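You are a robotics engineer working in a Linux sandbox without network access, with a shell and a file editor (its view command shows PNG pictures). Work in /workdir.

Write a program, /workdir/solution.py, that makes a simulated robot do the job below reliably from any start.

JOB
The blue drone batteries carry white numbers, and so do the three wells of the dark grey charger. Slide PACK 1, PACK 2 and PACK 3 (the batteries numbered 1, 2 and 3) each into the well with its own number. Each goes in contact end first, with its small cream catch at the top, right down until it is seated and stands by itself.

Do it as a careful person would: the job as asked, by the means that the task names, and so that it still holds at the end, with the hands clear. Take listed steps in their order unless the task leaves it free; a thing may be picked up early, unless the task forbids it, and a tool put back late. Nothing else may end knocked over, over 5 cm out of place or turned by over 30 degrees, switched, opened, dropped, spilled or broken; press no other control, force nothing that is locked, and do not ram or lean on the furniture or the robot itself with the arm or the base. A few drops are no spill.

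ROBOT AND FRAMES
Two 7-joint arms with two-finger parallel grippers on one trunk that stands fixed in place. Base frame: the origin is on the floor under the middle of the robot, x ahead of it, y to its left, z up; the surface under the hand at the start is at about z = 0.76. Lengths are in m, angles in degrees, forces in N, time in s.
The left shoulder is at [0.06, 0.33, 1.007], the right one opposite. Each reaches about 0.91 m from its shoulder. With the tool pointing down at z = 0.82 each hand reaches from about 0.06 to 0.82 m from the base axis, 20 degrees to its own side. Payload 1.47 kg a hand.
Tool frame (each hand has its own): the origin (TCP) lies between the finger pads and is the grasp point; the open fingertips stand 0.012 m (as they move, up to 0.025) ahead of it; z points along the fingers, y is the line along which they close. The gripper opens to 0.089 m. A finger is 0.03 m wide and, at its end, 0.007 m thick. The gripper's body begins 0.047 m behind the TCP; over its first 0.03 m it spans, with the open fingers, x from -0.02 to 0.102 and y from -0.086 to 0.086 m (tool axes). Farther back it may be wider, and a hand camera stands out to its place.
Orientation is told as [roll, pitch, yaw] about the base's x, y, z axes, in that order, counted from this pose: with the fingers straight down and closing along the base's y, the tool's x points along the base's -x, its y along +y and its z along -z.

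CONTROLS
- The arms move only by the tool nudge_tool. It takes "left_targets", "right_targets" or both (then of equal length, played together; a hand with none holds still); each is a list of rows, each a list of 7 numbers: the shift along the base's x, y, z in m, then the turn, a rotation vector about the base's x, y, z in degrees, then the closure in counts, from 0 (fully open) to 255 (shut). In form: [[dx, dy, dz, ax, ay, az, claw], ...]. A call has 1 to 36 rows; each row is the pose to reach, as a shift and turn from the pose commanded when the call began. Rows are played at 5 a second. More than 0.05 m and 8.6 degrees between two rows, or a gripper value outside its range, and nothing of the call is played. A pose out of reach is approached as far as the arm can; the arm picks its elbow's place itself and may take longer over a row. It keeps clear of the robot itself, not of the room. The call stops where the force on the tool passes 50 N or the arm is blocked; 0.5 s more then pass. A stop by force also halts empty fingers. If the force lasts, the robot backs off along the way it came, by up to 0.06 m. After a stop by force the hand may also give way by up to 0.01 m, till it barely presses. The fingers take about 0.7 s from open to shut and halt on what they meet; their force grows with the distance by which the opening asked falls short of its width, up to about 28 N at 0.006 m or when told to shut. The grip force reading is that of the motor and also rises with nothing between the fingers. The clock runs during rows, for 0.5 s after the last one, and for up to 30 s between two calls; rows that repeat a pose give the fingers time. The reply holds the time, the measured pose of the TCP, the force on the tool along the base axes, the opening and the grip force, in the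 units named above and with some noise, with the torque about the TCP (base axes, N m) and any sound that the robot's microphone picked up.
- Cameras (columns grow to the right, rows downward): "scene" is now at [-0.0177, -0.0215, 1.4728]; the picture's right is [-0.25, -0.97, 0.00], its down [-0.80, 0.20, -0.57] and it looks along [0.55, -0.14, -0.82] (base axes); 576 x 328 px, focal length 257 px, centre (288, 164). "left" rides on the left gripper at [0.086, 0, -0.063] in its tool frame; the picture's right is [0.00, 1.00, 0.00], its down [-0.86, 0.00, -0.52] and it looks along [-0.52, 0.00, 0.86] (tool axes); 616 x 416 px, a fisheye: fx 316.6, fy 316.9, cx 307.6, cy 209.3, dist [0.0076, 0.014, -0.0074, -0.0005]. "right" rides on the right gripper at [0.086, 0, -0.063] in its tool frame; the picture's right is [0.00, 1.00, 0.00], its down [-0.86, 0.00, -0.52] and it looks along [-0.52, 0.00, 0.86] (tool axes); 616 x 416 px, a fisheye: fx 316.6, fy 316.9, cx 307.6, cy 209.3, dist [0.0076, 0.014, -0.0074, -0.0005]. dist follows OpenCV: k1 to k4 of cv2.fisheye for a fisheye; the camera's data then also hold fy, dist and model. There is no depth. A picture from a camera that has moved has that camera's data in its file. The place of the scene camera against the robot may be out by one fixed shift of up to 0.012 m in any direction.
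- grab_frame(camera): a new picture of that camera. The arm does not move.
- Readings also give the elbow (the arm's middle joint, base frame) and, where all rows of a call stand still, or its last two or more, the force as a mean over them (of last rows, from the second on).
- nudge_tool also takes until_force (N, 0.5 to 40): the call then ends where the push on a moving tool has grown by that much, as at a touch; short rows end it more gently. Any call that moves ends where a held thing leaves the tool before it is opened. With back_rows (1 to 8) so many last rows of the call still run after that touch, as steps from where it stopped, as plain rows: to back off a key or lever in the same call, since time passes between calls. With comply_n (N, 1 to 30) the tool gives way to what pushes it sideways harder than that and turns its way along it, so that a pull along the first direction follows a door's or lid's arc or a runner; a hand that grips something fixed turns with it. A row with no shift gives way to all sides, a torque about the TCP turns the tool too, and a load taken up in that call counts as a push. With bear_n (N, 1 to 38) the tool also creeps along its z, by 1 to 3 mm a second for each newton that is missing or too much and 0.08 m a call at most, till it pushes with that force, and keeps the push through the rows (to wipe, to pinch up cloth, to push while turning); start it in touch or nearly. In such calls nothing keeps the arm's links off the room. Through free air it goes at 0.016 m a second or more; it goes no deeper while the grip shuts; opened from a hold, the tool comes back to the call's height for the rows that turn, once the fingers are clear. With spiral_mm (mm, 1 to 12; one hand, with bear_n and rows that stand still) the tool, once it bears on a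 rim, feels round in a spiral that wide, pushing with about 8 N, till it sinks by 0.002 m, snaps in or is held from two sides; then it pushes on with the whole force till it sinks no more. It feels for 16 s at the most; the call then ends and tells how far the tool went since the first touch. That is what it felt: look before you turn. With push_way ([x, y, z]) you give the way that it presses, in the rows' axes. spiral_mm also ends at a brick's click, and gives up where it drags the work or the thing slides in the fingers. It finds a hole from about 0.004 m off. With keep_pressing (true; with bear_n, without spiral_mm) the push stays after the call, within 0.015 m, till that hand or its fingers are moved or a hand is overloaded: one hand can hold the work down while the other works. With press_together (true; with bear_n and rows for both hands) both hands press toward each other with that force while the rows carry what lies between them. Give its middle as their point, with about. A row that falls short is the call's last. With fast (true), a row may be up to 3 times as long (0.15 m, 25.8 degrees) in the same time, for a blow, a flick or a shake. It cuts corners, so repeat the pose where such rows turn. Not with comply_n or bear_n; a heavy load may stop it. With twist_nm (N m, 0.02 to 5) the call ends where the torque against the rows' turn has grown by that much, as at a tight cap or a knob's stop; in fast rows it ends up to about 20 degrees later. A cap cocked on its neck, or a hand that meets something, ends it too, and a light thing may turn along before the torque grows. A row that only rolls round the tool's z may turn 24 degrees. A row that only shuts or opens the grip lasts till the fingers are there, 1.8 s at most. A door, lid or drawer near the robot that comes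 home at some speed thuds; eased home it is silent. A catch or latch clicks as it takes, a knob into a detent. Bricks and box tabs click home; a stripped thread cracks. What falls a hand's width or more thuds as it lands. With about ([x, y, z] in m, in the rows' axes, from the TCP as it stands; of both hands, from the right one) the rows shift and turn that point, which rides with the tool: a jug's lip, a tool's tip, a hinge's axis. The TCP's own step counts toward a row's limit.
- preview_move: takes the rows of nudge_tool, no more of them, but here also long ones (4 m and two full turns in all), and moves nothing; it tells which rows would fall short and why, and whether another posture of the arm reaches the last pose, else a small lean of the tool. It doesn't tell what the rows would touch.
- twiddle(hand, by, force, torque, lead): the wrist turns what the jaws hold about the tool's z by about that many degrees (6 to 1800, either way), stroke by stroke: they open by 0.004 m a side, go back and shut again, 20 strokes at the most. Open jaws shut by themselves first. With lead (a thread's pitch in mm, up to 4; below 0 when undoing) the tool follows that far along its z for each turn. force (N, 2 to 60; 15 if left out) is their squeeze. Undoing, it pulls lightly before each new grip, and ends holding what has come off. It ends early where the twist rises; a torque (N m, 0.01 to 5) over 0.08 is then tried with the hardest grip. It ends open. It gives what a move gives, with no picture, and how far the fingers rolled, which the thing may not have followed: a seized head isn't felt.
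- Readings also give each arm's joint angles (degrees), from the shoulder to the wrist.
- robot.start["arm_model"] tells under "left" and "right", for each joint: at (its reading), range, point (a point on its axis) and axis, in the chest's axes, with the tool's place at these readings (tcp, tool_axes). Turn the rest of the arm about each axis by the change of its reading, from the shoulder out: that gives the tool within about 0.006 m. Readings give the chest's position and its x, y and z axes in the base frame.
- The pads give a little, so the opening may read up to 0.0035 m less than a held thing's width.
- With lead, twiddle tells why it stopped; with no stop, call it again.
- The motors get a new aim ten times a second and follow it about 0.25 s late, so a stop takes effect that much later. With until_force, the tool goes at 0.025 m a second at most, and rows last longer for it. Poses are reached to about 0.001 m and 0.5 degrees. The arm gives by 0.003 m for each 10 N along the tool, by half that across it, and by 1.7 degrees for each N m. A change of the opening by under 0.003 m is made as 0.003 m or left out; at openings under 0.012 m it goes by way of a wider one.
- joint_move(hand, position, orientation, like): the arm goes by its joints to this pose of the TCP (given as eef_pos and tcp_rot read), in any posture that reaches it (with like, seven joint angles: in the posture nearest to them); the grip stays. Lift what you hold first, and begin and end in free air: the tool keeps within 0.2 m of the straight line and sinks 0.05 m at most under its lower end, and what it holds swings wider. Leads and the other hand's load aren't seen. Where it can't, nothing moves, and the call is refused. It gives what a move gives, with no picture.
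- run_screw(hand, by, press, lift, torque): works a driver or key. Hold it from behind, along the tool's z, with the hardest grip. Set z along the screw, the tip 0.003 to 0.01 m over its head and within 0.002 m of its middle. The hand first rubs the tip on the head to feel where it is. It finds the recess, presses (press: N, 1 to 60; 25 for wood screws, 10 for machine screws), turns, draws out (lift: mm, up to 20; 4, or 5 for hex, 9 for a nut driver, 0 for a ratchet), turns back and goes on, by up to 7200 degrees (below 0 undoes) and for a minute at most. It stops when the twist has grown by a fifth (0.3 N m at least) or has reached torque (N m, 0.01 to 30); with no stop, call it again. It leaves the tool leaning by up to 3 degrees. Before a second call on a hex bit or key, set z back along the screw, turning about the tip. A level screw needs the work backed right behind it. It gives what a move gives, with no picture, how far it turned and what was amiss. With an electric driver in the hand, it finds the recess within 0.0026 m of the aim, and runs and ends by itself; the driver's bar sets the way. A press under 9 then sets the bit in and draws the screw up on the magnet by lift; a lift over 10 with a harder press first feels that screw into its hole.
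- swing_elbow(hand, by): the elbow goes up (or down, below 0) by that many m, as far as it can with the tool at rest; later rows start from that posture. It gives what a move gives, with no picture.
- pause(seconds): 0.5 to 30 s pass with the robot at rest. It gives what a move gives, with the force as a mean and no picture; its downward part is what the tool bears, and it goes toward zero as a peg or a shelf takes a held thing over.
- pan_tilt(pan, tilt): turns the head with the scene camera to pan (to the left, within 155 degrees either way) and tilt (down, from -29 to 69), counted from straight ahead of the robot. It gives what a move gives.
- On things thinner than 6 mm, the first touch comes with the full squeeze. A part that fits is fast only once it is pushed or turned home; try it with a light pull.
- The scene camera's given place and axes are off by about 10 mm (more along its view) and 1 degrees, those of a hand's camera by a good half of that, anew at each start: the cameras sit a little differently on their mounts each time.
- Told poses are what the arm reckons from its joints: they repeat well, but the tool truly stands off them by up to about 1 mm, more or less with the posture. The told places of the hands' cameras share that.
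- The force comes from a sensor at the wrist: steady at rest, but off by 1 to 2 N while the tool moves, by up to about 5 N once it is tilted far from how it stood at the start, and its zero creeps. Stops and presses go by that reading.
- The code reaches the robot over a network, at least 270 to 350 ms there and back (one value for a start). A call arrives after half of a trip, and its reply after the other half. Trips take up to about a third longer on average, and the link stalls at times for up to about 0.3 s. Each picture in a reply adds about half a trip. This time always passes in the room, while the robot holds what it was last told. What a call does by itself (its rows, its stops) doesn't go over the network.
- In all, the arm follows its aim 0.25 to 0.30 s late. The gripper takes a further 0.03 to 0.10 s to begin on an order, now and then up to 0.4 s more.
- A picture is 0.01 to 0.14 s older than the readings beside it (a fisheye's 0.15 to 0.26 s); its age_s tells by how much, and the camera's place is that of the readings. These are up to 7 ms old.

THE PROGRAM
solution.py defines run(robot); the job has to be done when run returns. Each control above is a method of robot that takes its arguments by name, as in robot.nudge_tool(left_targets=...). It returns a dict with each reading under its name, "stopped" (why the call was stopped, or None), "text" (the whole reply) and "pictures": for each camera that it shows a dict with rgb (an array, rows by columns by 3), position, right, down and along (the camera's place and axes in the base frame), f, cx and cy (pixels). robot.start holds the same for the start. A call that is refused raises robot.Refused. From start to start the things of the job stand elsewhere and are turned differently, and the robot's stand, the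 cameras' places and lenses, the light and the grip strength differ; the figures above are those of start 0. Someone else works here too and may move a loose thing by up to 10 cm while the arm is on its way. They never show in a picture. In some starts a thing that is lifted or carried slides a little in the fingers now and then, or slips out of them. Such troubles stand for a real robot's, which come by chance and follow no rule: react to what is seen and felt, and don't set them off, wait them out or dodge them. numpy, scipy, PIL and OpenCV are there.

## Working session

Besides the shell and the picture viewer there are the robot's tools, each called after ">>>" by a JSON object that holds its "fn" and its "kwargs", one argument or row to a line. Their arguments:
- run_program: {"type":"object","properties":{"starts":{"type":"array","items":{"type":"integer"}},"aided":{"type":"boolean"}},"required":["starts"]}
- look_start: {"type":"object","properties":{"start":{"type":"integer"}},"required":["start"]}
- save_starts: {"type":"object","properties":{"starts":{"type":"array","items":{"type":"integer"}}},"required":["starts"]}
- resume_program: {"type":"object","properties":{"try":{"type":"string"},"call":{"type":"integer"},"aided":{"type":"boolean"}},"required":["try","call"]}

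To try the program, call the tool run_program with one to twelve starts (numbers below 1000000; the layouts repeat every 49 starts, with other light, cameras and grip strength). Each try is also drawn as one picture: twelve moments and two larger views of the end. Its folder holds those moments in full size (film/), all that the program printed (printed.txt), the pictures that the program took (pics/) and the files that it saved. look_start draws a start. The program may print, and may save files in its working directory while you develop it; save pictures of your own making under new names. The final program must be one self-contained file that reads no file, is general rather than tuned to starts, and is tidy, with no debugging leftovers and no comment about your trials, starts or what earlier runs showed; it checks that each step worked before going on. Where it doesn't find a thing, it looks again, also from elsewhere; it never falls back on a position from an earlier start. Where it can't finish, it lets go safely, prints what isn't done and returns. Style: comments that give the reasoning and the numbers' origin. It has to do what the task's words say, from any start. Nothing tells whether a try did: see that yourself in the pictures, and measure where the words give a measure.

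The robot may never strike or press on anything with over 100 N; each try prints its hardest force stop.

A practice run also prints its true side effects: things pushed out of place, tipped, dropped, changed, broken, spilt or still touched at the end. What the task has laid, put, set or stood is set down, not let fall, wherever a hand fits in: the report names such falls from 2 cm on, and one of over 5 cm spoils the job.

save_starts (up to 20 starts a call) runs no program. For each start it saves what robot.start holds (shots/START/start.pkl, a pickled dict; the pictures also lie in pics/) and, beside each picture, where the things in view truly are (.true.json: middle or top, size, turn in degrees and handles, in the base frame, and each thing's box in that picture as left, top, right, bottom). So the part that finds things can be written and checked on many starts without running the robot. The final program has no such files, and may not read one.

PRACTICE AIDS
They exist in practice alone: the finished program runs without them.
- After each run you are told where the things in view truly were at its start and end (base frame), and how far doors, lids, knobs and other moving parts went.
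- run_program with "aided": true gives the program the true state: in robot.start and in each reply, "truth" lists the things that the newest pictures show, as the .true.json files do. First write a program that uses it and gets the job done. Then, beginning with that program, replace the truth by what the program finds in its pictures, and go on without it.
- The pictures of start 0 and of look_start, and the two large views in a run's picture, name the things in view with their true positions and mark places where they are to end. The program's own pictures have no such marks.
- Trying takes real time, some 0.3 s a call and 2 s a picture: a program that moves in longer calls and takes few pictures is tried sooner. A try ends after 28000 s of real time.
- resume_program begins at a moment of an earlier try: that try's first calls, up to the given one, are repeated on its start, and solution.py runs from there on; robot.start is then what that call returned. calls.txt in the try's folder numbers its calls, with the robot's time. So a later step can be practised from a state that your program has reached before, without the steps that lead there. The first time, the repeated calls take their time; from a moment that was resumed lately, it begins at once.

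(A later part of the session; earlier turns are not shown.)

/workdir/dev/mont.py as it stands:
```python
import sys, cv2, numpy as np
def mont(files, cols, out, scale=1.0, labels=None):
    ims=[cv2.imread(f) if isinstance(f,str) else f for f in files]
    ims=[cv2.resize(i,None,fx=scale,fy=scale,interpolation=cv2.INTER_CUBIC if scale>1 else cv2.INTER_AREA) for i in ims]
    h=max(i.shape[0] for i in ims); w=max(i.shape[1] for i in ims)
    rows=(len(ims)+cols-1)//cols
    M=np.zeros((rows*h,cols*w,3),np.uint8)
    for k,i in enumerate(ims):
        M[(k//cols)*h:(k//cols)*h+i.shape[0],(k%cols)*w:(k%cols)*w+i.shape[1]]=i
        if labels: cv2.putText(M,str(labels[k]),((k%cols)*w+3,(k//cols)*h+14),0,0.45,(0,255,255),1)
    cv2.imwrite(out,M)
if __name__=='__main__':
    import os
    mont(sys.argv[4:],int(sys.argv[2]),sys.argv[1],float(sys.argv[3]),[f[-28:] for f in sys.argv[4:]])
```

```bash
cd /workdir; cat parts/p3_calib* parts/p4_map*; cat dev/lib.py
```

```text
# ---------------------------------------------------------------- calibration

def track(views, pairs):
    """Follow corners from each view into its partners, on rasters of the table's plane, where
    they look alike from anywhere. Returns view, point and bearing of each observation."""
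    found, count = [], 0
    for i, partners in pairs.items():
        # 330 raster cells to one camera height keep about the picture's own resolution.
        cell, origin = (views[i].T[2, 3] - TABLE) / 330, pose([*views[i].T[:2, 3], TABLE])
        raster = plane(origin, *[(np.arange(560) - 280) * cell] * 2)

        def flattened(view):
            image, seen = view.sample(view.grey, raster)
            image = np.log(image + 12)
            image = cv2.GaussianBlur(image, (0, 0), 0.7) - cv2.GaussianBlur(image, (0, 0), 5)
            image /= np.sqrt(cv2.GaussianBlur(image * image, (0, 0), 7) + 0.02 ** 2)
            return (np.clip(128 + 50 * image, 0, 255).astype(np.uint8),
                    cv2.erode(seen.astype(np.uint8), np.ones((15, 15), np.uint8)))

        def note(k, at, good):
            points = place(origin, np.c_[(at[good] - 280) * cell, np.zeros(good.sum())])
            found.append((np.full(good.sum(), k), count + np.flatnonzero(good), views[k].bearing(points)))

        first, mask = flattened(views[i])
        corners = cv2.goodFeaturesToTrack(first, 300, 0.03, 12, mask=mask, blockSize=7)
        if corners is None:
            continue
        corners, used = corners[:, 0], np.zeros(len(corners), bool)
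        for j in partners:
            second, mask = flattened(views[j])
            there, ok, cost = cv2.calcOpticalFlowPyrLK(first, second, corners, None, winSize=(15, 15), maxLevel=2)
            back = cv2.calcOpticalFlowPyrLK(second, first, there, None, winSize=(15, 15), maxLevel=2)[0]
            good = (ok[:, 0] > 0) & (cost[:, 0] < 16) & (norm(back - corners, axis=1) < 0.3)
            good &= read(mask, there[None], cv2.INTER_NEAREST)[0] > 0
            note(j, there, good)
            used |= good
        note(i, corners, used)
        count += len(corners)
    view, point, bearing = (np.concatenate(column) for column in zip(*found))
    return view, np.unique(point, return_inverse=True)[1], bearing


def adjust(views, tracks, shared):
    """Bundle adjustment of the cameras' pose errors. Those of one hand have a common part of
    the size shared (m, rad); each view adds its own of 0.7 mm and 0.1 degrees, the arm's."""
    view, point, bearing = tracks
    same = np.array([[a.hand == b.hand for b in views] for a in views], float)
    prior = inv(np.kron(same, np.diag(np.repeat(shared, 3) ** 2))
                + np.kron(np.eye(len(views)), np.diag(np.repeat([0.0007, rad(0.1)], 3) ** 2)))
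    expected = np.concatenate([v.error for v in views])
    sideways = unit(np.cross(bearing, Y))
    across = np.stack([sideways, np.cross(bearing, sideways)], 1) * views[0].focal[0] / 0.3  # good to 0.3 px

    def total(index, count, terms):
        result = np.zeros((count,) + terms.shape[1:])
        np.add.at(result, index, terms)
        return result

    T = np.array([v.T for v in views])[view]
    ray = np.einsum("nij,nj->ni", T[:, :3, :3], bearing)
    points = np.zeros((point.max() + 1, 3))
    points[point] = T[:, :3, 3] + ray * ((TABLE - T[:, 2, 3]) / ray[:, 2])[:, None]
    for round_, tolerance in enumerate([20, 20, 10, 5, 3, 2, 1.5, 1.5, 1.5]):
        T = np.array([v.T for v in views])[view]
        local = np.einsum("nji,nj->ni", T[:, :3, :3], points[point] - T[:, :3, 3])
        length = norm(local, axis=1, keepdims=True)
        miss = np.einsum("nij,nj->ni", across, local / length)
        weight = 1 / np.sqrt(1 + (norm(miss, axis=1, keepdims=True) / tolerance) ** 2)
        J = (across - miss[:, :, None] * (local / length)[:, None]) * (weight / length)[:, None]
        miss *= weight
        by_view = np.concatenate([-J, np.cross(J, local[:, None])], 2).swapaxes(1, 2)
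        by_point = T[:, :3, :3] @ J.swapaxes(1, 2)
        freedom = inv(total(point, len(points), by_point @ by_point.swapaxes(1, 2)) + np.eye(3) / 0.1 ** 2)
        pull = total(point, len(points), np.einsum("nij,nj->ni", by_point, miss))
        if round_ >= 2:  # the points settle first; then they are eliminated (Schur complement)
            link = np.zeros((len(points), len(views), 6, 3))
            link[point, view] = by_view @ by_point.swapaxes(1, 2)
            link = link.reshape(len(points), -1, 3)
            errors = np.concatenate([v.error for v in views])
            stiffness = block_diag(*total(view, len(views), by_view @ by_view.swapaxes(1, 2))) + prior
            stiffness -= np.tensordot(link @ freedom, link, ([0, 2], [0, 2]))
            slope = total(view, len(views), np.einsum("nij,nj->ni", by_view, miss)).ravel()
            slope += prior @ (errors - expected) - np.einsum("nij,nj->i", link @ freedom, pull)
            change = -np.linalg.solve(stiffness, slope)
            pull += np.einsum("nij,i->nj", link, change)
            for v, error in zip(views, (errors + change).reshape(-1, 6)):
                v.correct(error)
        points -= np.einsum("nij,nj->ni", freedom, pull)


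def finger_edges(opening):
    """The outline that the hand camera sees of both fingers, in the tool frame. A finger is
    0.03 m wide and 0.007 m thick, and its pad stands 0.001 m beyond the plate behind it."""
    pad, plate, tip = opening / 2 + 0.00015, opening / 2 + 0.007, fingertip(opening) - 0.0005
    one = np.r_[stretch((0.0152, plate - 0.004, tip), (0.0152, plate, tip), -Z),
                stretch((0.011, pad, tip + 0.001), (-0.012, pad, tip + 0.001), -Z),
                stretch((-0.0152, pad, tip - 0.004), (-0.0152, pad, tip - 0.03), Y),
                stretch((0.0152, plate, tip), (0.0152, plate, tip - 0.014), -Y)]
    return np.r_[one, one * np.tile([1, -1, 1], 3)]


def find_mount(views):
    """The camera's pose in the tool frame. Its turn is what the bundle adjustment found; its
    shift comes from the fingers, the only thing that stays sharp in the mean of all views."""
    view = views[0]
    mount = MOUNT @ step(np.r_[0, 0, 0, np.mean([v.error[3:] for v in views], 0)])
    image = np.mean([v.grey for v in views], 0)
    edges, tool = finger_edges(view.opening), view.T @ inv(mount)
    # The mount is out by up to 0.01 m, more than an edge search spans: try shifts first.
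    shifts = grid(*[np.arange(-0.012, 0.0121, 0.001)] * 3)
    tools = tool @ pose(shifts)
    smooth = cv2.GaussianBlur(np.log(image + 20), (0, 0), 2)
    outer, inner = (read(smooth, view.project(place(tools, edges[::2, :3] + k * edges[::2, 3:6])))
                    for k in (-0.001, 0.001))
    tool = tools[(outer - inner).mean(1).argmax()]
    tool, _ = fit_edges([(view, image, np.ones(image.shape, np.uint8))], lambda T, v: edges,
                        tool, [0.003] * 3 + [0] * 3, 3)
    return inv(tool) @ view.T


def calibrate(views):
    """Correct the survey's views (taken in pairs). Returns each hand's mount and error."""
    near = {i: [j for j, b in enumerate(views) if j != i and distance(a.T, b.T) < 0.45]
            for i, a in enumerate(views) if i % 2 == 0}
    for view in views:
        view.mask_fingers(MOUNT)
        view.free = cv2.erode(view.free, np.ones((31, 31), np.uint8))  # the mount is not yet known
    tracks = track(views, near)
    groups = {hand: [v for v in views if v.hand == hand] for hand in {v.hand for v in views}}
    adjust(views, tracks, (0.005, rad(0.6)))  # the data sheet's size of the mount's error
    for group in groups.values():
        error = np.r_[(inv(MOUNT) @ find_mount(group))[:3, 3], np.mean([v.error[3:] for v in group], 0)]
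        for view in group:
            view.correct(error)
    adjust(views, tracks, (0.0007, rad(0.3)))
    result = {}
    for hand, group in groups.items():
        result[hand] = find_mount(group), np.mean([v.error for v in group], 0)
        for view in group:
            view.mask_fingers(result[hand][0])
    return result


# ---------------------------------------------------------------- free space

class Depth:
    """A stereo pair's depth picture. Both views are redrawn as if they looked straight down,
    so that the table, whose texture is weak, has one disparity all over."""
    FOCAL, HALF = 300, 360  # about the lens's own resolution, and 50 degrees to each side

    def __init__(self, a, b, nearest):
        self.origin, base = a.T[:3, 3], b.T[:3, 3] - a.T[:3, 3]
        self.R = np.roll(axes(base, np.cross(base, Z)), 1, axis=1)
        self.gain = self.FOCAL * norm(base)
        looks = a.T[:3, 2] @ self.R
        self.corner = np.round(self.FOCAL * looks[:2] / max(looks[2], 0.7)) - self.HALF
        columns, rows = np.meshgrid(*(self.corner[:, None] + np.arange(2 * self.HALF)) / self.FOCAL)
        rays = np.dstack([columns, rows, np.ones_like(rows)]) @ self.R.T
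        span = 16 * int(np.ceil(self.gain / nearest / 16))
        images, seen = [], []
        for view in (a, b):
            uv = view.pixels(rays @ view.T[:3, :3])
            # The logarithm brings out the texture of dark things.
            image = cv2.GaussianBlur(np.log(read(view.rgb, uv, cv2.INTER_CUBIC) + np.float32(10)), (0, 0), 0.7)
            images.append(np.pad(np.clip((image - 2.3) * 76, 0, 255).astype(np.uint8), ((0, 0), (span, 0), (0, 0))))
            seen.append(cv2.erode(read(view.free, uv, cv2.INTER_NEAREST), np.ones((5, 5), np.uint8)))
        matcher = cv2.StereoSGBM_create(0, span, 5, P1=150, P2=1500, disp12MaxDiff=1, preFilterCap=15,
                                        uniquenessRatio=8, speckleWindowSize=60, speckleRange=1,
                                        mode=cv2.STEREO_SGBM_MODE_HH)
        disparity = matcher.compute(*images)[:, span:] / 16
        rows, columns = np.indices(disparity.shape)
        good = (disparity > 2) & (seen[0] > 0) & (read(seen[1], np.dstack([columns - disparity, rows]), cv2.INTER_NEAREST) > 0)
        self.depth = np.where(good, self.gain / np.maximum(disparity, 1), np.inf).astype(np.float32)
        self.points = self.origin + rays[good] * self.depth[good][:, None]

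    def beyond(self, points, window):
        """How far behind each point the nearest surface in a window of pixels is seen, less the
        depth's error at 0.4 px of disparity; minus infinity where nothing is seen."""
        nearest = cv2.erode(self.depth, np.ones((window, window), np.uint8))
        nearest[cv2.blur(np.isfinite(self.depth).astype(np.float32), (window, window)) < 0.6] = -np.inf
        local = (points - self.origin) @ self.R
        depth = np.maximum(local[:, 2], 0.01)
        uv = np.rint(self.FOCAL * local[:, :2] / depth[:, None] - self.corner).astype(int) + 1
        uv = uv.clip(0, 2 * self.HALF + 1)
        return np.pad(nearest, 1, constant_values=-np.inf)[uv[:, 1], uv[:, 0]] - depth - 0.4 * depth ** 2 / self.gain


class Space:
    """What stands over the table, in cells of 0.01 m, out to where the arms reach."""
    CELL, FIRST, SHAPE = 0.01, np.array([0.2, -1.1, TABLE]), (100, 221, 33)

    def __init__(self):
        self.centres = self.FIRST + self.CELL * grid(*map(np.arange, self.SHAPE))
        self.votes = np.zeros(self.SHAPE, np.float32)  # above 0 seen filled, below 0 seen empty
        self.on_table = np.ones(self.SHAPE[:2], bool)
        self.top_seen = np.zeros(self.SHAPE[:2], bool)
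        self.measure(np.ones(self.SHAPE, bool))

    def cells(self, points):
        index = np.rint((points - self.FIRST) / self.CELL).astype(int)
        inside = np.clip(index, 0, np.array(self.SHAPE) - 1)
        return tuple(np.moveaxis(inside, -1, 0)), norm(index - inside, axis=-1) * self.CELL

    def add(self, depth, robot, weight):
        """Count a depth picture in, leaving out what lies in the robot's own spheres."""
        points = depth.points[::2]
        high = points[:, 2] > TABLE + 0.02
        high[high] = (cdist(points[high], robot[:, :3]) < robot[:, 3] + 0.025).any(1)
        cells, outside = self.cells(points[~high])
        count = np.zeros(self.SHAPE)
        np.add.at(count, tuple(c[outside == 0] for c in cells), 1)
        # A surface that covers a quarter of a cell fills it: few stray matches gather so.
        size = depth.FOCAL * self.CELL / np.maximum((self.centres - depth.origin) @ depth.R[:, 2], 0.05)
        filled = count >= np.minimum(size.reshape(self.SHAPE) ** 2 / 8, 12)
        empty = (depth.beyond(self.centres, 7) > self.CELL / 2).reshape(self.SHAPE) & ~filled
        self.votes = np.clip(self.votes + weight * (1.5 * filled - empty), -3, 3)
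        self.top_seen |= filled[:, :, 0]

    def stamp(self, points):
        self.votes[self.cells(points)[0]] = 3

    def update(self):
        labels, _ = ndimage.label(ndimage.binary_opening(self.top_seen))
        top = np.argwhere(labels == np.bincount(labels[labels > 0], minlength=2).argmax())
        self.on_table = cv2.fillConvexPoly(np.zeros(self.SHAPE[:2], np.uint8),
                                           cv2.convexHull(top[:, ::-1].astype(np.int32)), 1) > 0
        # Unseen cells count as filled where something 0.03 m thick could stand in them unseen,
        # and right beside cells that were seen filled.
        filled, unseen = self.votes > 0, self.votes == 0
        filled[:, :, 0] = self.on_table
        standing = np.logical_and.accumulate(filled | unseen | (np.arange(self.SHAPE[2]) < 2), axis=2)
        standing = ndimage.binary_opening(standing & self.on_table[:, :, None], np.ones((3, 3, 1)))
        # Small clusters that float more than 0.04 m from all else are stray matches.
        labels, _ = ndimage.label(ndimage.maximum_filter(filled, 5))
        filled &= (np.bincount(labels[filled], minlength=labels.max() + 1) >= 40)[labels]
        self.measure(filled | (unseen & (standing | ndimage.binary_dilation(filled, iterations=2))))

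    def measure(self, solid):
        solid[:, :, 0] = True
        self.solid = solid
        self.field = ndimage.distance_transform_edt(~solid, sampling=self.CELL).astype(np.float32)

    def gap(self, spheres):
        """Distance of each sphere (x, y, z, radius) from the filled cells."""
        cells, outside = self.cells(spheres[..., :3])
        return np.hypot(self.field[cells], outside) - spheres[..., 3]

import sys,glob,pickle,time
sys.path.insert(0,'/workdir/dev')
from mont import mont
_src=''.join(open(f).read() for f in sorted(glob.glob('/workdir/parts/p*.py')))
open('/tmp/all.py','w').write(_src)
exec(compile(_src,'/tmp/all.py','exec'))
np.set_printoptions(precision=4,suppress=True,linewidth=160)
def oldviews(run,tag=None,cal=None):
    L=pickle.load(open(f'/workdir/runs/{run}/log.pkl','rb'));V=[]
    for l in L:
        if l['cam']=='scene' or (tag and l['tag']!=tag): V.append(None);continue
        v=View(l['pic'],l['cam'],l['st'][l['cam']+'_width'],cal[l['cam']][1] if cal else np.zeros(6));v.l=l
        if cal: v.mask_fingers(cal[l['cam']][0])
        V.append(v)
    return [v for v in V if v] if tag else V
def draw(view,T,model,scale=3,box=None,img=None,col=(0,0,255),gamma=0.7):
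    if img is None:
        img=(255*(view.rgb[...,::-1]/255)**gamma).astype(np.uint8);img=cv2.resize(img,None,fx=scale,fy=scale,interpolation=cv2.INTER_CUBIC)
    for u in view.project(place(T,model[:,:3])): cv2.circle(img,tuple(int(round(c)) for c in (u+0.5)*scale-0.5),1,col,-1)
    if box is not None:
        c=view.project(place(T,model[:,:3])).mean(0)*scale;x=int(np.clip(c[0]-box[0]/2,0,img.shape[1]-box[0]));y=int(np.clip(c[1]-box[1]/2,0,img.shape[0]-box[1]));return img[y:y+box[1],x:x+box[0]]
    return img
```

```bash
cd /workdir; cat parts/p5_things*
```

```text
# ---------------------------------------------------------------- drawings to compare with

FINE = 0.0005  # cell of the drawings of faces and digits
# Middle lines of the digits, in hundredths of their height. The 4 is there to be told apart.
STROKES = {
    1: [[(-27, 22), (0, 41), (3, 41), (3, -41)], [(-27, -42), (29, -42)]],
    2: [[(-23, 22), (-17, 37), (0, 43), (17, 38), (22, 20), (12, 2), (-15, -20), (-26, -42), (28, -42)]],
    3: [[(-24, 26), (-15, 39), (0, 43), (17, 38), (22, 22), (14, 6), (-5, 1), (16, -4), (25, -20),
         (18, -38), (0, -44), (-18, -39), (-26, -25)]],
    4: [[(16, -43), (16, 42), (10, 42), (-30, -22), (33, -22)]],
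}


def paint(half, cell, ground, boxes):
    """A raster about the origin, filled with boxes (x0, x1, y0, y1, value)."""
    x, y = np.meshgrid(*(cell * np.arange(-round(h / cell), round(h / cell) + 1) for h in half))
    image = np.full(x.shape, ground, np.float32)
    for x0, x1, y0, y1, value in boxes:
        image[(x >= x0) & (x <= x1) & (y >= y0) & (y <= y1)] = value
    return image


def digit_drawing(number, height):
    canvas = np.zeros((121, 101), np.uint8)
    cv2.polylines(canvas, [np.array(s, np.int32) + (50, 60) for s in STROKES[number]], False, 255, 17)
    scale = height / 100 / FINE
    return cv2.resize(canvas.astype(np.float32), None, fx=scale, fy=scale, interpolation=cv2.INTER_AREA)


def likeness(views, T, drawing):
    """Correlation of a drawing, laid in the x-y plane of T, with the views that face it. It
    may shift by 0.0015 m; nearer views count more. Zero if no view shows it."""
    raster = plane(T, *((np.arange(n + 6) - (n + 5) / 2) * FINE for n in drawing.shape[::-1]))
    total = weights = 0.0
    for view in views:
        to_eye = view.T[:3, 3] - T[:3, 3]
        facing = abs(unit(to_eye) @ T[:3, 2])
        patch, seen = view.sample(view.grey, raster)
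        if facing > 0.3 and seen.mean() > 0.95:
            pixel = norm(to_eye) / view.focal[0] / np.sqrt(facing)
            blurred = cv2.GaussianBlur(drawing, (0, 0), 0.7 * pixel / FINE)
            total += cv2.matchTemplate(patch, blurred, cv2.TM_CCOEFF_NORMED).max() / pixel ** 4
            weights += 1 / pixel ** 4
    return total / weights if weights else 0.0


def read_digit(views, T, height):
    """How like each digit the print at T is."""
    return {number: likeness(views, T, digit_drawing(number, height)) for number in STROKES}


def mosaic(views, shade, height, cell):
    """The table seen from above, true for things of one height: shade(view) from the view that
    looks most steeply at each place. Returns it and the pose of its first cell."""
    origin = pose([*Space.FIRST[:2], height])
    raster = plane(origin, *(np.arange(0, n * Space.CELL, cell) for n in Space.SHAPE[:2]))
    image, nearest = np.full(raster.shape[:2], np.nan, np.float32), np.full(raster.shape[:2], 1.5)
    for view in views:
        values, seen = view.sample(shade(view), raster)
        slant = norm(raster[..., :2] - view.T[:2, 3], axis=2) / (view.T[2, 3] - height)
        better = seen & (slant < nearest)
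        image[better], nearest[better] = values[better], slant[better]
    return np.nan_to_num(image, nan=np.nanmedian(image)), origin


def best_places(image, origin, cell, drawing, headings, method, count):
    """The poses where a square drawing fits a mosaic best, more than 0.03 m apart."""
    half = len(drawing) // 2
    turned = (ndimage.rotate(drawing, -deg(a), reshape=False, order=1, mode="nearest") for a in headings)
    padded = np.pad(image, half, mode="edge")
    scores = np.array([cv2.matchTemplate(padded, d, method) for d in turned])
    best, found = scores.max(0), []
    for _ in range(count):
        row, column = np.unravel_index(best.argmax(), best.shape)
        found.append(origin @ pose([column * cell, row * cell, 0], turn(2, headings[scores[:, row, column].argmax()])))
        cv2.circle(best, (int(column), int(row)), round(0.03 / cell), float(best.min()), -1)
    return found


# ---------------------------------------------------------------- batteries

# A battery's frame: x towards the catch end, z out of the face with the number and the catch;
# the face opposite carries a label. All sizes of battery and charger are measured on the parts.
PACK = np.array([0.037, 0.0175, 0.0095])  # half its length, width and thickness
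ROUNDING = 0.0035  # radius of its four long edges
DIGIT_AT, DIGIT_HEIGHT = pose([-0.03, 0, PACK[2]]), 0.0088
LABEL, BARCODE = (-0.0298, 0.0275, -0.0128, 0.0128), (0.0074, 0.0254, -0.0015, 0.0103)
NUMBER_FACE = paint((0.035, 0.012), FINE, 0, [(-0.033, -0.027, -0.004, 0.004, 0.7), (0.028, 0.037, -0.004, 0.004, 1)])
LABEL_FACE = paint((0.034, 0.015), FINE, 0.45, [(*LABEL, 0.15), (-0.028, 0.024, -0.011, -0.007, 0.4), (*BARCODE, 0.85)])
LABEL_EDGES = np.r_[rectangle(*LABEL, -PACK[2], -1), rectangle(*BARCODE, -PACK[2], 1)]


def pack_outline(T, view):
    """The edges of a battery's silhouette as the view sees it."""
    eye, edges = (inv(T) @ view.T)[:3, 3], []
    centres = grid([0], [-1, 1], [-1, 1]) * (PACK - ROUNDING)
    for centre, side in itertools.product(centres, (-1, 1)):
        away = (centre - eye) * [0, 1, 1]
        normal = turn(0, side * np.arccos(max(-ROUNDING / norm(away), -1))) @ unit(away)
        if np.all((centres - centre) @ normal < 1e-9):
            touch = centre + ROUNDING * normal
            edges.append(stretch(touch - PACK[0] * X, touch + PACK[0] * X, normal, 24))
    for end, (k, j), side in itertools.product((-1, 1), ((1, 2), (2, 1)), (-1, 1)):
        if (end * eye[0] > PACK[0]) != (side * eye[k] > PACK[k]):  # one of the two faces shows
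            normal, half = end * X + side * np.eye(3)[k], (PACK[j] - ROUNDING) * np.eye(3)[j]
            edges.append(stretch(normal * PACK - half, normal * PACK + half, normal, 12 if j == 1 else 5))
    return np.concatenate(edges)


def fit_lying(views, T, reach):
    """Refine the place and heading of a battery on the table from its blue outline."""
    up = abs(T[2, :3]) > 0.9
    sights = [(v, v.rgb[..., 2].astype(np.float32) - v.rgb[..., 0], v.free) for v in views]
    return fit_edges(sights, pack_outline, T, np.r_[np.where(up, 0, 0.01), np.where(up, 0.2, 0)], reach)


def blueness(view):
    """Log of blue over red, counted from the picture's median so that a colour cast drops out.
    Batteries lie about 0.7 above the table; bluer things must not outdo them."""
    ratio = np.log((view.rgb[..., 2] + np.float32(20)) / (view.rgb[..., 0] + np.float32(20)))
    ratio -= np.median(ratio[view.free > 0])
    return np.minimum(ratio, 0.8)


def nearest_views(views, T, count):
    showing = [v for v in views if v.sample(v.grey, place(T, grid([-0.035, 0.035], [-0.015, 0.015], [0]))[None])[1].all()]
    return sorted(showing, key=lambda v: distance(v.T, T))[:count]


def face_likeness(views, T):
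    """How like a battery at T the views look, going by whichever of its big faces shows."""
    scores = []
    for side, drawing in ((1, NUMBER_FACE), (-1, LABEL_FACE)):
        facing = [v for v in views if side * (inv(T) @ v.T)[2, 3] > PACK[2]]
        scores.append(likeness(facing, T @ pose(side * PACK * Z), drawing))
    return max(scores)


class Pack:
    """A battery lying on the table: its pose, and how like each digit its number looks."""

    def __init__(self, T, score, views):
        self.T, self.score = T, score
        self.digits = read_digit([v for v in views if (inv(T) @ v.T)[2, 3] > 0], T @ DIGIT_AT, DIGIT_HEIGHT)

    def lead(self, number):
        """By how much the number is likelier than any other."""
        return self.digits[number] - max(v for k, v in self.digits.items() if k != number)


def find_packs(views, rolls=(0,)):
    """All batteries in the views. rolls: how they may lie, in quarter turns from number up."""
    cell = 0.002
    image, origin = mosaic(views, blueness, TABLE + 1.7 * PACK[2], cell)
    inside = paint((0.05, 0.05), cell, 0, [(-0.034, 0.034, -0.015, 0.015, 1)])
    around = paint((0.05, 0.05), cell, 0, [(-0.046, 0.046, -0.027, 0.027, 1), (-0.039, 0.039, -0.02, 0.02, 0)])
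    drawing = inside / inside.sum() - 0.6 * around / around.sum()
    found = []
    for spot in best_places(image, origin, cell, drawing, rad(np.arange(0, 180, 7.5)), cv2.TM_CCORR, 14):
        close = nearest_views(views, spot, 3)
        for roll in rolls if close else ():
            T = pose([*spot[:2, 3], TABLE + PACK[2 - roll % 2]], spot[:3, :3] @ turn(0, roll * np.pi / 2))
            T, share = fit_lying(close, T, 0.006 * close[0].focal[0] / distance(close[0].T, T))
            for way in (T, pose(T[:3, 3], turn(2, np.pi) @ T[:3, :3])):
                score = face_likeness(close, way)
                if score > 0.55 and share > 0.4:
                    found.append(Pack(way, score, close))
    found.sort(key=lambda pack: -pack.score - max(pack.digits.values()))
    return [p for k, p in enumerate(found) if all(distance(p.T, o.T) > 0.03 for o in found[:k])]


def fit_held(view, expected, closing):
    """The pose of a battery in a grip, from its label, or None if that is not seen. Between
    pads that close along its axis `closing` it can only have slid and swung in their plane."""
    rows, columns = np.indices(LABEL_FACE.shape)[:, ::5, ::5].reshape(2, -1)
    points = np.c_[(columns - LABEL_FACE.shape[1] // 2) * FINE, (rows - LABEL_FACE.shape[0] // 2) * FINE,
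                   np.full(len(rows), -PACK[2])]
    wanted = cv2.GaussianBlur(LABEL_FACE, (0, 0), 2)[rows, columns]
    image, loose = cv2.GaussianBlur(view.grey, (0, 0), 2), np.arange(3) != closing
    for most in (0.003, 0.018):
        slides = np.arange(-most, most + 1e-4, 0.0015)
        moves = grid(slides, slides, slides / 0.025)  # a swing moves the label's ends as much
        change = np.zeros((len(moves), 6))
        change[:, np.flatnonzero(loose)], change[:, 3 + closing] = moves[:, :2], moves[:, 2]
        poses = expected @ step(change)
        shades = read(image, view.project(place(poses, points)))
        T = poses[(unit(shades - shades.mean(1, keepdims=True)) @ (wanted - wanted.mean())).argmax()]
        spread = np.r_[np.where(loose, 0.003, 0.002), rad(np.where(loose, 0.7, 4))]
        T, share = fit_edges([(view, view.grey, view.free)], lambda *_: LABEL_EDGES, T, spread, 4)
        if share > 0.7 and face_likeness([view], T) > 0.6:
            return T
    return None


# ---------------------------------------------------------------- charger

# The charger's frame: the mouth of its middle well; x along the wells, the display at -y.
RIM, WELL_DEPTH, PITCH = TABLE + 0.038, 0.028, 0.052
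WELLS = [(x - 0.0184, x + 0.0184, -0.0104, 0.0104) for x in (-PITCH, 0, PITCH)]
DISPLAY, DISPLAY_DROP = (-0.076, -0.005, -0.0655, -0.0445), 0.016
CHARGER_EDGES = np.concatenate([rectangle(*well, 0, -1) for well in WELLS] + [rectangle(*DISPLAY, -DISPLAY_DROP, -1)])


def fit_charger(views, T, hiding, reach):
    """Refine the charger's pose, leaving out what the batteries at the poses `hiding` cover.
    Its height and tilt may give as much as the camera's pose may be out."""
    sights = []
    for view in views:
        usable = view.free.copy()
        for pack in hiding:
            corners = view.project(place(pack, grid(*[(-1, 1)] * 3) * (PACK + 0.001)))
            cv2.fillConvexPoly(usable, cv2.convexHull(corners.astype(np.int32)), 0)
        sights.append((view, view.grey, usable))
    return fit_edges(sights, lambda *_: CHARGER_EDGES, T, [0.01, 0.01, 0.001, rad(0.2), rad(0.2), 0.1], reach)


def find_charger(views, hiding):
    """The charger's pose, or None. hiding(T): the batteries in the way if it stands at T."""
    cell = 0.003
    image, origin = mosaic(views, lambda v: np.log(v.grey + 10), RIM, cell)
    # Log brightness of table, case, display and wells, drawn about the middle of the case.
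    boxes = np.array([(-0.084, 0.084, -0.083, 0.023, 0), (*DISPLAY, -0.3)] + [(*well, -1) for well in WELLS])
    drawing, found = paint((0.102, 0.102), cell, 0.9, boxes + [0, 0, 0.03, 0.03, 0]), []
    for middle in best_places(image, origin, cell, drawing, rad(np.arange(0, 360, 5)), cv2.TM_CCOEFF_NORMED, 8):
        spot = middle @ pose(0.03 * Y)
        close = nearest_views(views, spot, 3)
        if close:
            found.append(fit_charger(close, spot, hiding(spot), 0.006 * close[0].focal[0] / distance(close[0].T, spot)))
    T, share = max(found, key=lambda fit: fit[1], default=(None, 0))
    return T if share > 0.6 else None


def read_wells(views, T):
    """Where along the charger the well of each number is, or None if that cannot be read."""
    places = (-PITCH, 0, PITCH)
    digits = [read_digit(views, T @ pose([x, -0.017, 0]), 0.007) for x in places]
    ranked = sorted(((sum(d[n] for d, n in zip(digits, order)), order)
                     for order in itertools.permutations((1, 2, 3))), reverse=True)
    (best, order), (second, _) = ranked[:2]
    return dict(zip(order, places)) if best > 1.8 and best - second > 0.1 else None
```

```bash
cd /workdir; cat parts/p6_arm*; cat solution.py
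```

```text
# ---------------------------------------------------------------- arms

# Links and joint ranges as robot.start["arm_model"] gives them; the two arms mirror each other.
UPPER, FORE, WRIST = np.array([(0.0525, 0, 0.293), (-0.0775, 0, 0.3425), (-0.076, 0, 0.2468)])
CHAIN = [(2, 0 * Z), (1, 0 * Z), (2, 0 * Z), (1, UPPER), (2, FORE), (1, 0 * Z), (2, WRIST)]  # axis, link before it
LOW, HIGH = rad([[-175, -116, -175, -3, -175, -95, -175], [175, 118, 175, 181, 175, 178, 175]])
LEVER = np.array([0.7, 0.7, 0.5, 0.5, 0.3, 0.3, 0.15])  # how far a radian of each joint swings the hand
DOWN = np.diag([-1.0, 1, -1])  # the tool's axes at roll, pitch and yaw of zero
# Spheres that cover the left arm: joint, centre in that joint's frame, radius.
LINKS = np.array([
    (1, 0, 0, 0, .075), (2, 0, 0, .093, .06), (2, 0, 0, .183, .06), (2, .0525, 0, .293, .06),
    (2, .0525, .06, .293, .055), (3, 0, .105, 0, .055), (3, -.04, .105, .045, .05),
    (3, -.0775, .1, .085, .05), (3, -.0775, .05, .09, .05), (3, -.0775, 0, .09, .05),
    (3, -.0775, 0, .16, .045), (3, -.0775, 0, .22, .045), (4, 0, .035, -.11, .045),
    (4, 0, .06, -.055, .04), (4, 0, .055, 0, .048), (4, 0, 0, 0, .05),
    (5, -.076, 0, 0, .05), (5, -.076, 0, .06, .045)])
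UPPER_ARM, FOREARM, FROM_WRIST = slice(0, 4), slice(9, 14), slice(14, None)
# The gripper's body in the tool frame: palm, housing, flange and its knobs, box, camera, stalk.
BODY = np.array([
    (0, -.033, -.069, .022), (0, 0, -.069, .022), (0, .033, -.069, .022), (0, -.02, -.11, .037),
    (0, .02, -.11, .037), (0, 0, -.15, .04), (0, -.04, -.165, .02), (0, .04, -.165, .02),
    (-.036, 0, -.1, .025), (.087, 0, -.074, .024), (.085, 0, -.095, .02), (.055, 0, -.113, .018)])
# The arms' pedestals and the head's mast.
TRUNK = np.r_[grid([0.06], [-0.33, 0.33], [0.8, 0.9], [0.07]), grid([-0.06], [0], np.arange(0.8, 1.55, 0.1), [0.09])]
CEILING = 1.45  # no part goes above the head camera, where nothing has been looked at


def hand_spheres(opening, fine=False):
    """Spheres that cover the gripper; fine ones follow the fingers to about a millimetre."""
    half, tip = opening / 2, fingertip(opening)
    finger = [[(0, half + 0.016, tip - 0.046, 0.014), (0, half + 0.026, tip - 0.061, 0.016),
               (0, half / 2 + 0.042, tip - 0.085, 0.018)]]
    if fine:
        finger += [grid(np.linspace(-0.0115, 0.0115, 5), [half + 0.0036], [tip - 0.0035], [0.0037]),
                   grid(np.linspace(-0.0105, 0.0105, 4), [half + 0.0045], [tip - 0.011], [0.0047]),
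                   grid([-0.009, 0, 0.009], [half + 0.006], [tip - 0.022, tip - 0.033], [0.0062])]
    else:
        finger += [grid([0], [half + 0.004], [tip - 0.008, tip - 0.027], [0.016])]
    finger = np.concatenate(finger)
    return np.r_[BODY, finger, finger * [1, -1, 1, 1]]


def carry(T, spheres):
    centres = place(T, spheres[:, :3])
    return np.concatenate([centres, np.broadcast_to(spheres[:, 3:], centres.shape[:-1] + (1,))], -1)


def apart(a, b):
    """The least gap between two sets of spheres (or between each pair of a stack of sets)."""
    squares = ((a[..., :3] ** 2).sum(-1)[..., :, None] + (b[..., :3] ** 2).sum(-1)[..., None, :]
               - 2 * a[..., :3] @ np.swapaxes(b[..., :3], -1, -2))
    return (np.sqrt(abs(squares)) - a[..., :, None, 3] - b[..., None, :, 3]).min((-1, -2))


def loaded_hand(grip):
    """Spheres of a hand and its battery. A grip is the tool's pose in the battery's frame."""
    return np.r_[hand_spheres(span(grip)), carry(inv(grip), grid([-0.024, 0, 0.024], [0], [0], [0.02]))]


def span(grip):
    """The battery's size between the pads."""
    return 2 * PACK[abs(grip[:3, 1]).argmax()]


def strain(q):
    """What makes a posture bad for exact straight moves: joints within 20 degrees of their
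    ends, an elbow that is nearly straight (at 23 degrees) or a wrist that is."""
    near = np.maximum(0, rad(20) - np.minimum(q - LOW, HIGH - q)).sum(-1)
    return 4 * near + 4 * np.maximum(0, rad(55) - q[..., 3]) + 2 * np.maximum(0, rad(15) - abs(q[..., 5]))


def travel(a, b):
    return norm((a - b) * (LEVER + 0.2), axis=-1)


class Arm:
    def __init__(self, hand):
        self.hand, self.side = hand, 1 if hand == "left" else -1
        self.shoulder = np.array([0.06, 0.33 * self.side, 1.007])
        self.signs = np.array([-self.side if axis == 2 else 1 for axis, _ in CHAIN])
        self.mount, self.error = MOUNT, np.zeros(6)
        self.claw, self.grip = 0, None

    def take_readings(self, reply):
        self.q, self.opening = rad(reply[self.hand + "_joint angles"]), reply[self.hand + "_width"]
        R = Rotation.from_euler("xyz", reply[self.hand + "_tcp_rot"], degrees=True).as_matrix() @ DOWN
        self.T = pose(reply[self.hand + "_eef_pos"], R)

    def frames(self, q):
        """The pose after each joint, for a posture or a stack of them; the last is the tool's."""
        T, result = pose(self.shoulder), []
        for k, (axis, link) in enumerate(CHAIN):
            T = T @ pose(link, turn(axis, q[..., k] * self.signs[k] + np.pi * (k == 6)))
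            result.append(T)
        return np.stack(result, -3)

    def tool(self, q):
        return self.frames(q)[..., 6, :, :]

    def shape(self):
        return hand_spheres(self.opening) if self.grip is None else loaded_hand(self.grip)

    def spheres(self, q, hand):
        frames = self.frames(q)
        local = np.c_[LINKS[:, 1:4] * [1, self.side, 1], np.ones(len(LINKS))]
        links = np.einsum("...kij,kj->...ki", frames[..., LINKS[:, 0].astype(int), :, :], local)
        links[..., 3] = LINKS[:, 4]
        return np.concatenate([links, carry(frames[..., 6, :, :], hand)], -2)

    def stretch(self, T):
        """Shoulder to the foot of the tool's axis; the arm cannot make it more than 0.72 m."""
        return norm(T[..., :3, 3] - WRIST[2] * T[..., :3, 2] - self.shoulder, axis=-1)

    def postures(self, T):
        """All postures that put the tool at T, with the last joint in steps of 6 degrees. That
        joint fixes the wrist's place, which gives the elbow, then the wrist, then the shoulder."""
        last = rad(np.arange(-168, 169, 6.0))
        R6 = T[:3, :3] @ turn(2, np.pi - last)
        reach = T[:3, 3] - R6 @ WRIST - self.shoulder
        seen = np.einsum("nji,nj->ni", R6, reach)
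        found = []
        with np.errstate(invalid="ignore", divide="ignore"):
            elbow = np.arccos(((reach ** 2).sum(1) - UPPER @ UPPER - FORE @ FORE) / (2 * norm(UPPER) * norm(FORE)))
            elbow += np.arctan2(UPPER[0], UPPER[2]) - np.arctan2(FORE[0], FORE[2])
            bent = turn(1, -elbow) @ UPPER + FORE
            twist = np.arcsin(-seen[:, 1] / bent[:, 0])
            for roll, way in itertools.product((twist, np.pi - twist), (1, -1)):
                pitch = np.arctan2(bent[:, 0] * np.cos(roll), bent[:, 2]) - np.arctan2(seen[:, 0], seen[:, 2])
                R = R6 @ turn(1, -pitch) @ turn(2, -roll) @ turn(1, -elbow)
                found.append(np.c_[np.arctan2(way * R[:, 1, 2], way * R[:, 0, 2]), way * np.arccos(R[:, 2, 2]),
                                   np.arctan2(way * R[:, 2, 1], -way * R[:, 2, 0]), elbow, roll, pitch, last])
            q = (np.concatenate(found) * self.signs + np.pi) % (2 * np.pi) - np.pi
        return q[((q > LOW + rad(5)) & (q < HIGH - rad(5))).all(1)]

    def follow(self, q, T):
        """The postures that a short straight move to T leads to from a stack q, and which of
        them get there (damped least squares)."""
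        first = q
        for _ in range(6):
            frames = self.frames(q)
            tool, spin = frames[:, 6], np.stack([frames[:, k, :3, axis] for k, (axis, _) in enumerate(CHAIN)], 1)
            J = np.concatenate([np.cross(spin, tool[:, None, :3, 3] - frames[:, :, :3, 3]), 0.3 * spin], 2)
            J = J * self.signs[:, None]
            miss = np.c_[T[:3, 3] - tool[:, :3, 3], 0.15 * np.cross(tool[:, :3, :3], T[:3, :3], axis=-2).sum(-1)]
            q = q + (J @ np.linalg.solve(J.swapaxes(1, 2) @ J + 1e-4 * np.eye(6), miss[..., None]))[..., 0]
        inside = ((q > LOW + rad(4)) & (q < HIGH - rad(4))).all(1)
        return q, inside & (norm(miss, axis=1) < 0.001) & (abs(q - first).max(1) < 0.8) & (q[:, 3] > rad(32))

    def own_gap(self, spheres):
        """How near the arm comes to itself and the trunk."""
        return np.minimum.reduce([apart(spheres[..., FROM_WRIST, :], spheres[..., UPPER_ARM, :]),
                                  apart(spheres[..., len(LINKS):, :], spheres[..., FOREARM, :]),
                                  apart(spheres[..., UPPER_ARM.stop:, :], TRUNK)])

import numpy as np, time, pickle, warnings
warnings.simplefilter('ignore')
from scipy.spatial.transform import Rotation as Ro
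rad,deg=np.radians,np.degrees
DOWN=np.diag([-1.,1,-1])
def unit(v):
    v=np.asarray(v,float); return v/np.linalg.norm(v,axis=-1,keepdims=True)
def pose(R,p):
    T=np.eye(4);T[:3,:3]=R;T[:3,3]=p;return T
def rot(axis,a):
    a=np.asarray(a,float);c,s=np.cos(a),np.sin(a)
    R=np.zeros(a.shape+(3,3));i,j=(axis+1)%3,(axis+2)%3
    R[...,axis,axis]=1;R[...,i,i]=c;R[...,j,j]=c;R[...,i,j]=-s;R[...,j,i]=s
    return R
UP=np.array([0.0525,0,0.293]);FORE=np.array([-0.0775,0,0.3425]);HAND=np.array([-0.076,0,0.2468]);TOOL0=np.diag([-1.,-1,1])
LO=rad([-175,-116,-175,-3,-175,-95,-175]);HI=rad([175,118,175,181,175,178,175])
class Kin:
    def __init__(s,hand):
        s.side=1 if hand=='left' else -1
        s.S=np.array([0.06,0.33*s.side,1.007]); s.sg=np.array([-s.side,1]*4)[:7]
    def fk(s,q):
        a=np.asarray(q)*s.sg
        R3=rot(2,a[...,0])@rot(1,a[...,1])@rot(2,a[...,2]);R4=R3@rot(1,a[...,3]);R6=R4@rot(2,a[...,4])@rot(1,a[...,5])
        E=s.S+R3@UP;W=E+R4@FORE;p=W+R6@HAND
        T=np.zeros(a.shape[:-1]+(4,4));T[...,:3,:3]=R6@rot(2,a[...,6])@TOOL0;T[...,:3,3]=p;T[...,3,3]=1
        return T,E,W
    def ik(s,T,q7=rad(np.arange(-171,172,3.))):
        R6=T[:3,:3]@TOOL0@rot(2,-q7*s.sg[6]); d=T[:3,3]-R6@HAND-s.S
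        U,F=np.linalg.norm(UP),np.linalg.norm(FORE)
        with np.errstate(invalid='ignore'):
            a4=np.arccos(((d*d).sum(1)-U*U-F*F)/(2*U*F))+np.arctan2(UP[0],UP[2])-np.arctan2(FORE[0],FORE[2])
            d4=rot(1,-a4)@UP+FORE; d6=np.einsum('nji,nj->ni',R6,d)
            a5=np.arcsin(-d6[:,1]/d4[:,0])
        out=[]
        for b5 in (a5,np.pi-a5):
            a6=np.arctan2(d4[:,0]*np.cos(b5),d4[:,2])-np.arctan2(d6[:,0],d6[:,2])
            R3=R6@rot(1,-a6)@rot(2,-b5)@rot(1,-a4)
            for k in (1,-1):
                a=np.stack([np.arctan2(k*R3[:,1,2],k*R3[:,0,2]),k*np.arccos(np.clip(R3[:,2,2],-1,1)),np.arctan2(k*R3[:,2,1],-k*R3[:,2,0]),a4,b5,a6,q7*s.sg[6]],1)
                out.append((a*s.sg+np.pi)%(2*np.pi)-np.pi)
        q=np.concatenate(out); return q[((q>LO+0.05)&(q<HI-0.05)).all(1)]
def rpy(R): return Ro.from_matrix(R@DOWN).as_euler('xyz',degrees=True)
def aim(z,x,p):
    z=unit(z);y=unit(np.cross(z,x));return pose(np.c_[np.cross(y,z),y,z],p)
CAM=pose(np.array([[0,1,0],unit([-0.8545,0,-0.5195]),unit([-0.5195,0,0.8545])]).T,[0.086,0,-0.063])
class Bot:
    def __init__(s,robot):
        s.r=robot;s.st=robot.start;s.k={h:Kin(h) for h in('left','right')};s.claw={'left':0,'right':0};s.log=[]
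    def q(s,h): return rad(s.st[h+'_joint angles'])
    def T(s,h): return pose(Ro.from_euler('xyz',s.st[h+'_tcp_rot'],degrees=True).as_matrix()@DOWN,s.st[h+'_eef_pos'])
    def best(s,h,T,q0=None):
        Q=s.k[h].ik(T); q0=s.q(h) if q0 is None else q0
        _,E,W=s.k[h].fk(Q)
        c=np.abs(Q-q0).max(1)+0.2*np.abs(Q-q0).sum(1)+20*np.maximum(0,1.17-E[:,2])+20*np.maximum(0,0.25-E[:,1]*s.k[h].side)+3*np.maximum(0,abs(Q[:,4])-1.7)
        s.cost=c.min() if len(Q) else 99
        return Q[c.argmin()] if len(Q) else None
    def pick(s,h,Ts,q0=None):
        cs=[]
        for T in Ts: s.best(h,T,q0);cs.append(s.cost)
        return Ts[int(np.argmin(cs))]
    def go(s,h,T,q=None,depth=0):
        q=s.best(h,T) if q is None else q;t0=s.st['time'];q0=s.q(h)
        try: s.st=s.r.joint_move(hand=h,position=T[:3,3].tolist(),orientation=rpy(T[:3,:3]).tolist(),like=deg(q).tolist())
        except s.r.Refused as e:
            print('REFUSED',depth,deg(q0).round(),deg(q).round(),T[:3,3].round(3),T[:3,2].round(2),e)
            if depth>=3:
                s.line(h,T);print('   ->',deg(s.q(h)).round());return
            m=(q0+q)/2;s.go(h,s.k[h].fk(m)[0],m,depth+1);s.go(h,T,q,depth+1);return
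        print('go',h,deg(q).round(),'err',deg(s.q(h)-q).round(1),'max',deg(abs(q-q0).max()).round(),'dt',round(s.st['time']-t0,1),s.st['stopped'],(s.T(h)[:3,3]-T[:3,3]).round(4))
    def line(s,h,T=None,claw=None,step=0.03,hold=0,**kw):
        T0=s.T(h);T=T0 if T is None else T
        if claw is not None: s.claw[h]=claw
        d=T[:3,3]-T0[:3,3];w=Ro.from_matrix(T[:3,:3]@T0[:3,:3].T).as_rotvec(degrees=True)
        n=int(max(1,np.ceil(np.linalg.norm(d)/step),np.ceil(np.linalg.norm(w)/7)))
        rows=[list(d*k/n)+list(w*k/n)+[s.claw[h]] for k in range(1,n+1)];rows+=rows[-1:]*hold
        t0=s.st['time'];s.st=s.r.nudge_tool(**{h+'_targets':[[float(x) for x in r] for r in rows]},**kw)
        print('line',h,'dt',round(s.st['time']-t0,1),s.st['stopped'],'pos',s.st[h+'_eef_pos'],'err',(s.T(h)[:3,3]-T[:3,3]).round(4),'F',s.st[h+'_wrist_force'],'w',s.st[h+'_width'],s.st[h+'_finger_force'],[l for l in s.st['text'].split('\n') if not l.startswith(('left_','right_','chest','head','time')) and 'allow a turn' not in l])
    def grab(s,c,tag=''):
        r=s.r.grab_frame(camera=c);p=r['pictures'][c]
        s.log.append(dict(cam=c,pic=p,tag=tag,st={k:v for k,v in s.st.items() if k not in('pictures','text')},truth=r.get('truth')));return p
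    def save(s): pickle.dump(s.log,open('log.pkl','wb'))
def grasp(a,flip,u,w):
    z=np.array([-np.cos(rad(a)),0,-np.sin(rad(a))]);y=np.array([0,flip,0.])
    return pose(np.c_[np.cross(y,z),y,z],[u,0,w])
def back(T,d): return T@pose(np.eye(3),[0,0,-d])
def up(T,d): return pose(np.eye(3),[0,0,d])@T
def claw(w): return int(round(np.interp(w,[0,0.0188,0.037,0.0508,0.068,0.0888],[255,200,150,110,60,0])))
inv=np.linalg.inv

def run(robot):
    b=Bot(robot)
    def cam(c,tilt,az=0):
        al=np.array([np.cos(rad(az))*np.sin(rad(tilt)),np.sin(rad(az))*np.sin(rad(tilt)),-np.cos(rad(tilt))])
        r=unit(np.cross(al,[np.cos(rad(az)),np.sin(rad(az)),0]));return pose(np.c_[r,np.cross(al,r),al],c)@inv(CAM)
    def shots(h,T,ds,tag):
        b.go(h,T);b.grab(h,tag)
        for d in ds: b.line(h,pose(np.eye(3),d)@T,step=0.045);b.grab(h,tag)
    for h,sd in(('left',1),('right',-1)):
        b.line(h,pose(b.T(h)[:3,:3],np.r_[b.T(h)[:2,3],1.09]))
        for c,t in [((0.62,0.12),10),((0.34,0.12),0),((0.34,0.55),0),((0.62,0.55),10)]:
            shots(h,cam([c[0],c[1]*sd,1.26],t),[[0.04,0.04*sd,0]],'survey')
    shots('right',cam([0.44,-0.46,0.95],10),[[0.0,-0.025,0],[0.025,0,0]],'close')
    shots('right',cam([0.34,-0.46,0.93],40),[[0.0,-0.025,0],[0.02,0,0.015]],'close')
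    b.go('right',cam([0.4,-0.4,1.2],10))
    b.go('left',cam([0.62,0.1,1.26],10))
    shots('left',cam([0.68,0.085,0.97],10),[[0.0,-0.025,0],[0.025,0,0]],'close')
    b.save()
```

```bash
cd /workdir; ls runs runs/010_start16 runs/009* shots/16; ls v | tail -20; cat dev/mont.py; cat /tmp/t2.py; cat shots/16/pics/000_scene.true.json | head -c 2500
```

```text
runs:
004_start1
005_start0
006_start0
007_start0
008_start0
009_start0
010_start16

runs/009_start0:
calls.txt
film
film.png
log.pkl
pics
printed.txt
solution.py

runs/010_start16:
calls.txt
film
film.png
log.pkl
pics
printed.txt
solution.py

shots/16:
pics
start.pkl
a.png
b.png
import sys, cv2, numpy as np
def mont(files, cols, out, scale=1.0, labels=None):
    ims=[cv2.imread(f) if isinstance(f,str) else f for f in files]
    ims=[cv2.resize(i,None,fx=scale,fy=scale,interpolation=cv2.INTER_CUBIC if scale>1 else cv2.INTER_AREA) for i in ims]
    h=max(i.shape[0] for i in ims); w=max(i.shape[1] for i in ims)
    rows=(len(ims)+cols-1)//cols
    M=np.zeros((rows*h,cols*w,3),np.uint8)
    for k,i in enumerate(ims):
        M[(k//cols)*h:(k//cols)*h+i.shape[0],(k%cols)*w:(k%cols)*w+i.shape[1]]=i
        if labels: cv2.putText(M,str(labels[k]),((k%cols)*w+3,(k//cols)*h+14),0,0.45,(0,255,255),1)
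    cv2.imwrite(out,M)
if __name__=='__main__':
    import os
    mont(sys.argv[4:],int(sys.argv[2]),sys.argv[1],float(sys.argv[3]),[f[-28:] for f in sys.argv[4:]])
exec(open('/workdir/dev/lib.py').read())
out=[];C={}
for run in('006_start0','010_start16'):
    V=oldviews(run,'survey');t=time.time();cal=calibrate(V);print(run,time.time()-t);C[run]=(cal,V)
    for h in cal:
        m,e=cal[h];print(h,'mount mm',(m[:3,3]-MOUNT[:3,3])*1e3,'as err',(inv(MOUNT)@m)[:3,3]*1e3,'BA',e[:3]*1e3,deg(e[3:]))
        v=[x for x in V if x.hand==h][0]
        im=draw(v,v.tool,finger_edges(v.opening));cs,_=cv2.findContours(cv2.resize(v.free,None,fx=3,fy=3),cv2.RETR_LIST,cv2.CHAIN_APPROX_SIMPLE);cv2.drawContours(im,cs,-1,(0,255,0),1);out.append(im[720:,:930])
    if run[:3]=='006':
        A=oldviews(run,None,cal)
        for i in (19,21,23,25,27):
            v=A[i];T,q=fit_edges([(v,v.grey,np.ones(v.grey.shape,np.uint8))],lambda T,x:finger_edges(v.opening),v.tool,[.003]*3+[0]*3,4);print(v.opening,(inv(v.tool)@T)[:3,3]*1e3,q)
            if i in(23,25):
                im=draw(v,v.tool,finger_edges(v.opening));cs,_=cv2.findContours(cv2.resize(v.free,None,fx=3,fy=3),cv2.RETR_LIST,cv2.CHAIN_APPROX_SIMPLE);cv2.drawContours(im,cs,-1,(0,255,0),1);out.append(im[720:,400:1330])
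pickle.dump(C,open('/tmp/C.pkl','wb'))
mont(out,2,'v/a.png')
{"time_s": 0.0, "things": [{"name": "drone battery", "centre": [0.699, 0.085, 0.769], "size": [0.074, 0.035, 0.019], "yaw": -124.0, "tilt": 0, "foot_top_z": [0.76, 0.779], "box": [167, 203, 190, 215]}, {"name": "right charger well", "top": [0.54, 0.122, 0.77], "size": [0.038, 0.021], "yaw": 90.0}, {"name": "drone battery", "centre": [0.424, -0.456, 0.769], "size": [0.074, 0.035, 0.019], "yaw": 178.0, "tilt": 0, "foot_top_z": [0.76, 0.779], "box": [324, 200, 342, 219]}, {"name": "middle charger well", "top": [0.54, 0.07, 0.77], "size": [0.038, 0.021], "yaw": 90.0}, {"name": "drone battery", "centre": [0.502, -0.458, 0.769], "size": [0.074, 0.035, 0.019], "yaw": 174.0, "tilt": 0, "foot_top_z": [0.76, 0.779], "box": [315, 187, 330, 204]}, {"name": "left charger well", "top": [0.54, 0.018, 0.77], "size": [0.038, 0.021], "yaw": 90.0}, {"name": "plain right-hand rear propeller", "centre": [0.527, -0.363, 0.802], "moves": "turns", "axis": [0.0, 0.0, 1.0], "pivot": [0.513, -0.378, 0.798], "now": 0.0, "shut_open": [0.0, 360.0], "box": [292, 192, 306, 196]}, {"name": "plain right-hand rear propeller", "centre": [0.527, -0.364, 0.8], "moves": "turns", "axis": [0.0, 0.0, 1.0], "pivot": [0.521, -0.383, 0.798], "now": 0.0, "shut_open": [0.0, 360.0]}, {"name": "printed propeller packet", "centre": [0.437, -0.295, 0.765], "size": [0.084, 0.042, 0.01], "yaw": -143.0, "tilt": 0, "foot_top_z": [0.76, 0.77], "box": [283, 216, 307, 231]}, {"name": "plain right-hand purple-tipped propeller", "centre": [0.431, -0.296, 0.763], "size": [0.058, 0.015, 0.004], "yaw": 47.0, "tilt": 13, "foot_top_z": [0.76, 0.767], "box": [289, 222, 304, 227]}, {"name": "plain right-hand purple-tipped propeller", "centre": [0.427, -0.29, 0.762], "size": [0.058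, 0.015, 0.004], "yaw": 42.0, "tilt": 5, "foot_top_z": [0.758, 0.765]}, {"name": "dotted left-hand purple-tipped propeller", "centre": [0.435, -0.304, 0.762], "size": [0.058, 0.015, 0.004], "yaw": -137.0, "tilt": 2, "foot_top_z": [0.759, 0.764]}, {"name": "dotted left-hand green-tipped propeller", "centre": [0.475, -0.309, 0.761], "size": [0.058, 0.015, 0.004], "yaw": 36.0, "tilt": 5, "foot_top_z": [0.758, 0.764], "box": [287, 212, 301, 218]}, {"name": "rear right drone motor", "centre": [0.518, -0.38, 0.794], "moves": "turns", "axis": [0.0, 0.0, 1.0], "pivot": [0.518, -0.38, 0.798], "now": 0.0, "shut_open": [0.0, 360.0]}, {"name": "dotted left-hand green-tipped propeller", "centre": [0.487, -0.315, 0.761], "size": [0.059, 0.015, 0.004], "yaw": 2
```

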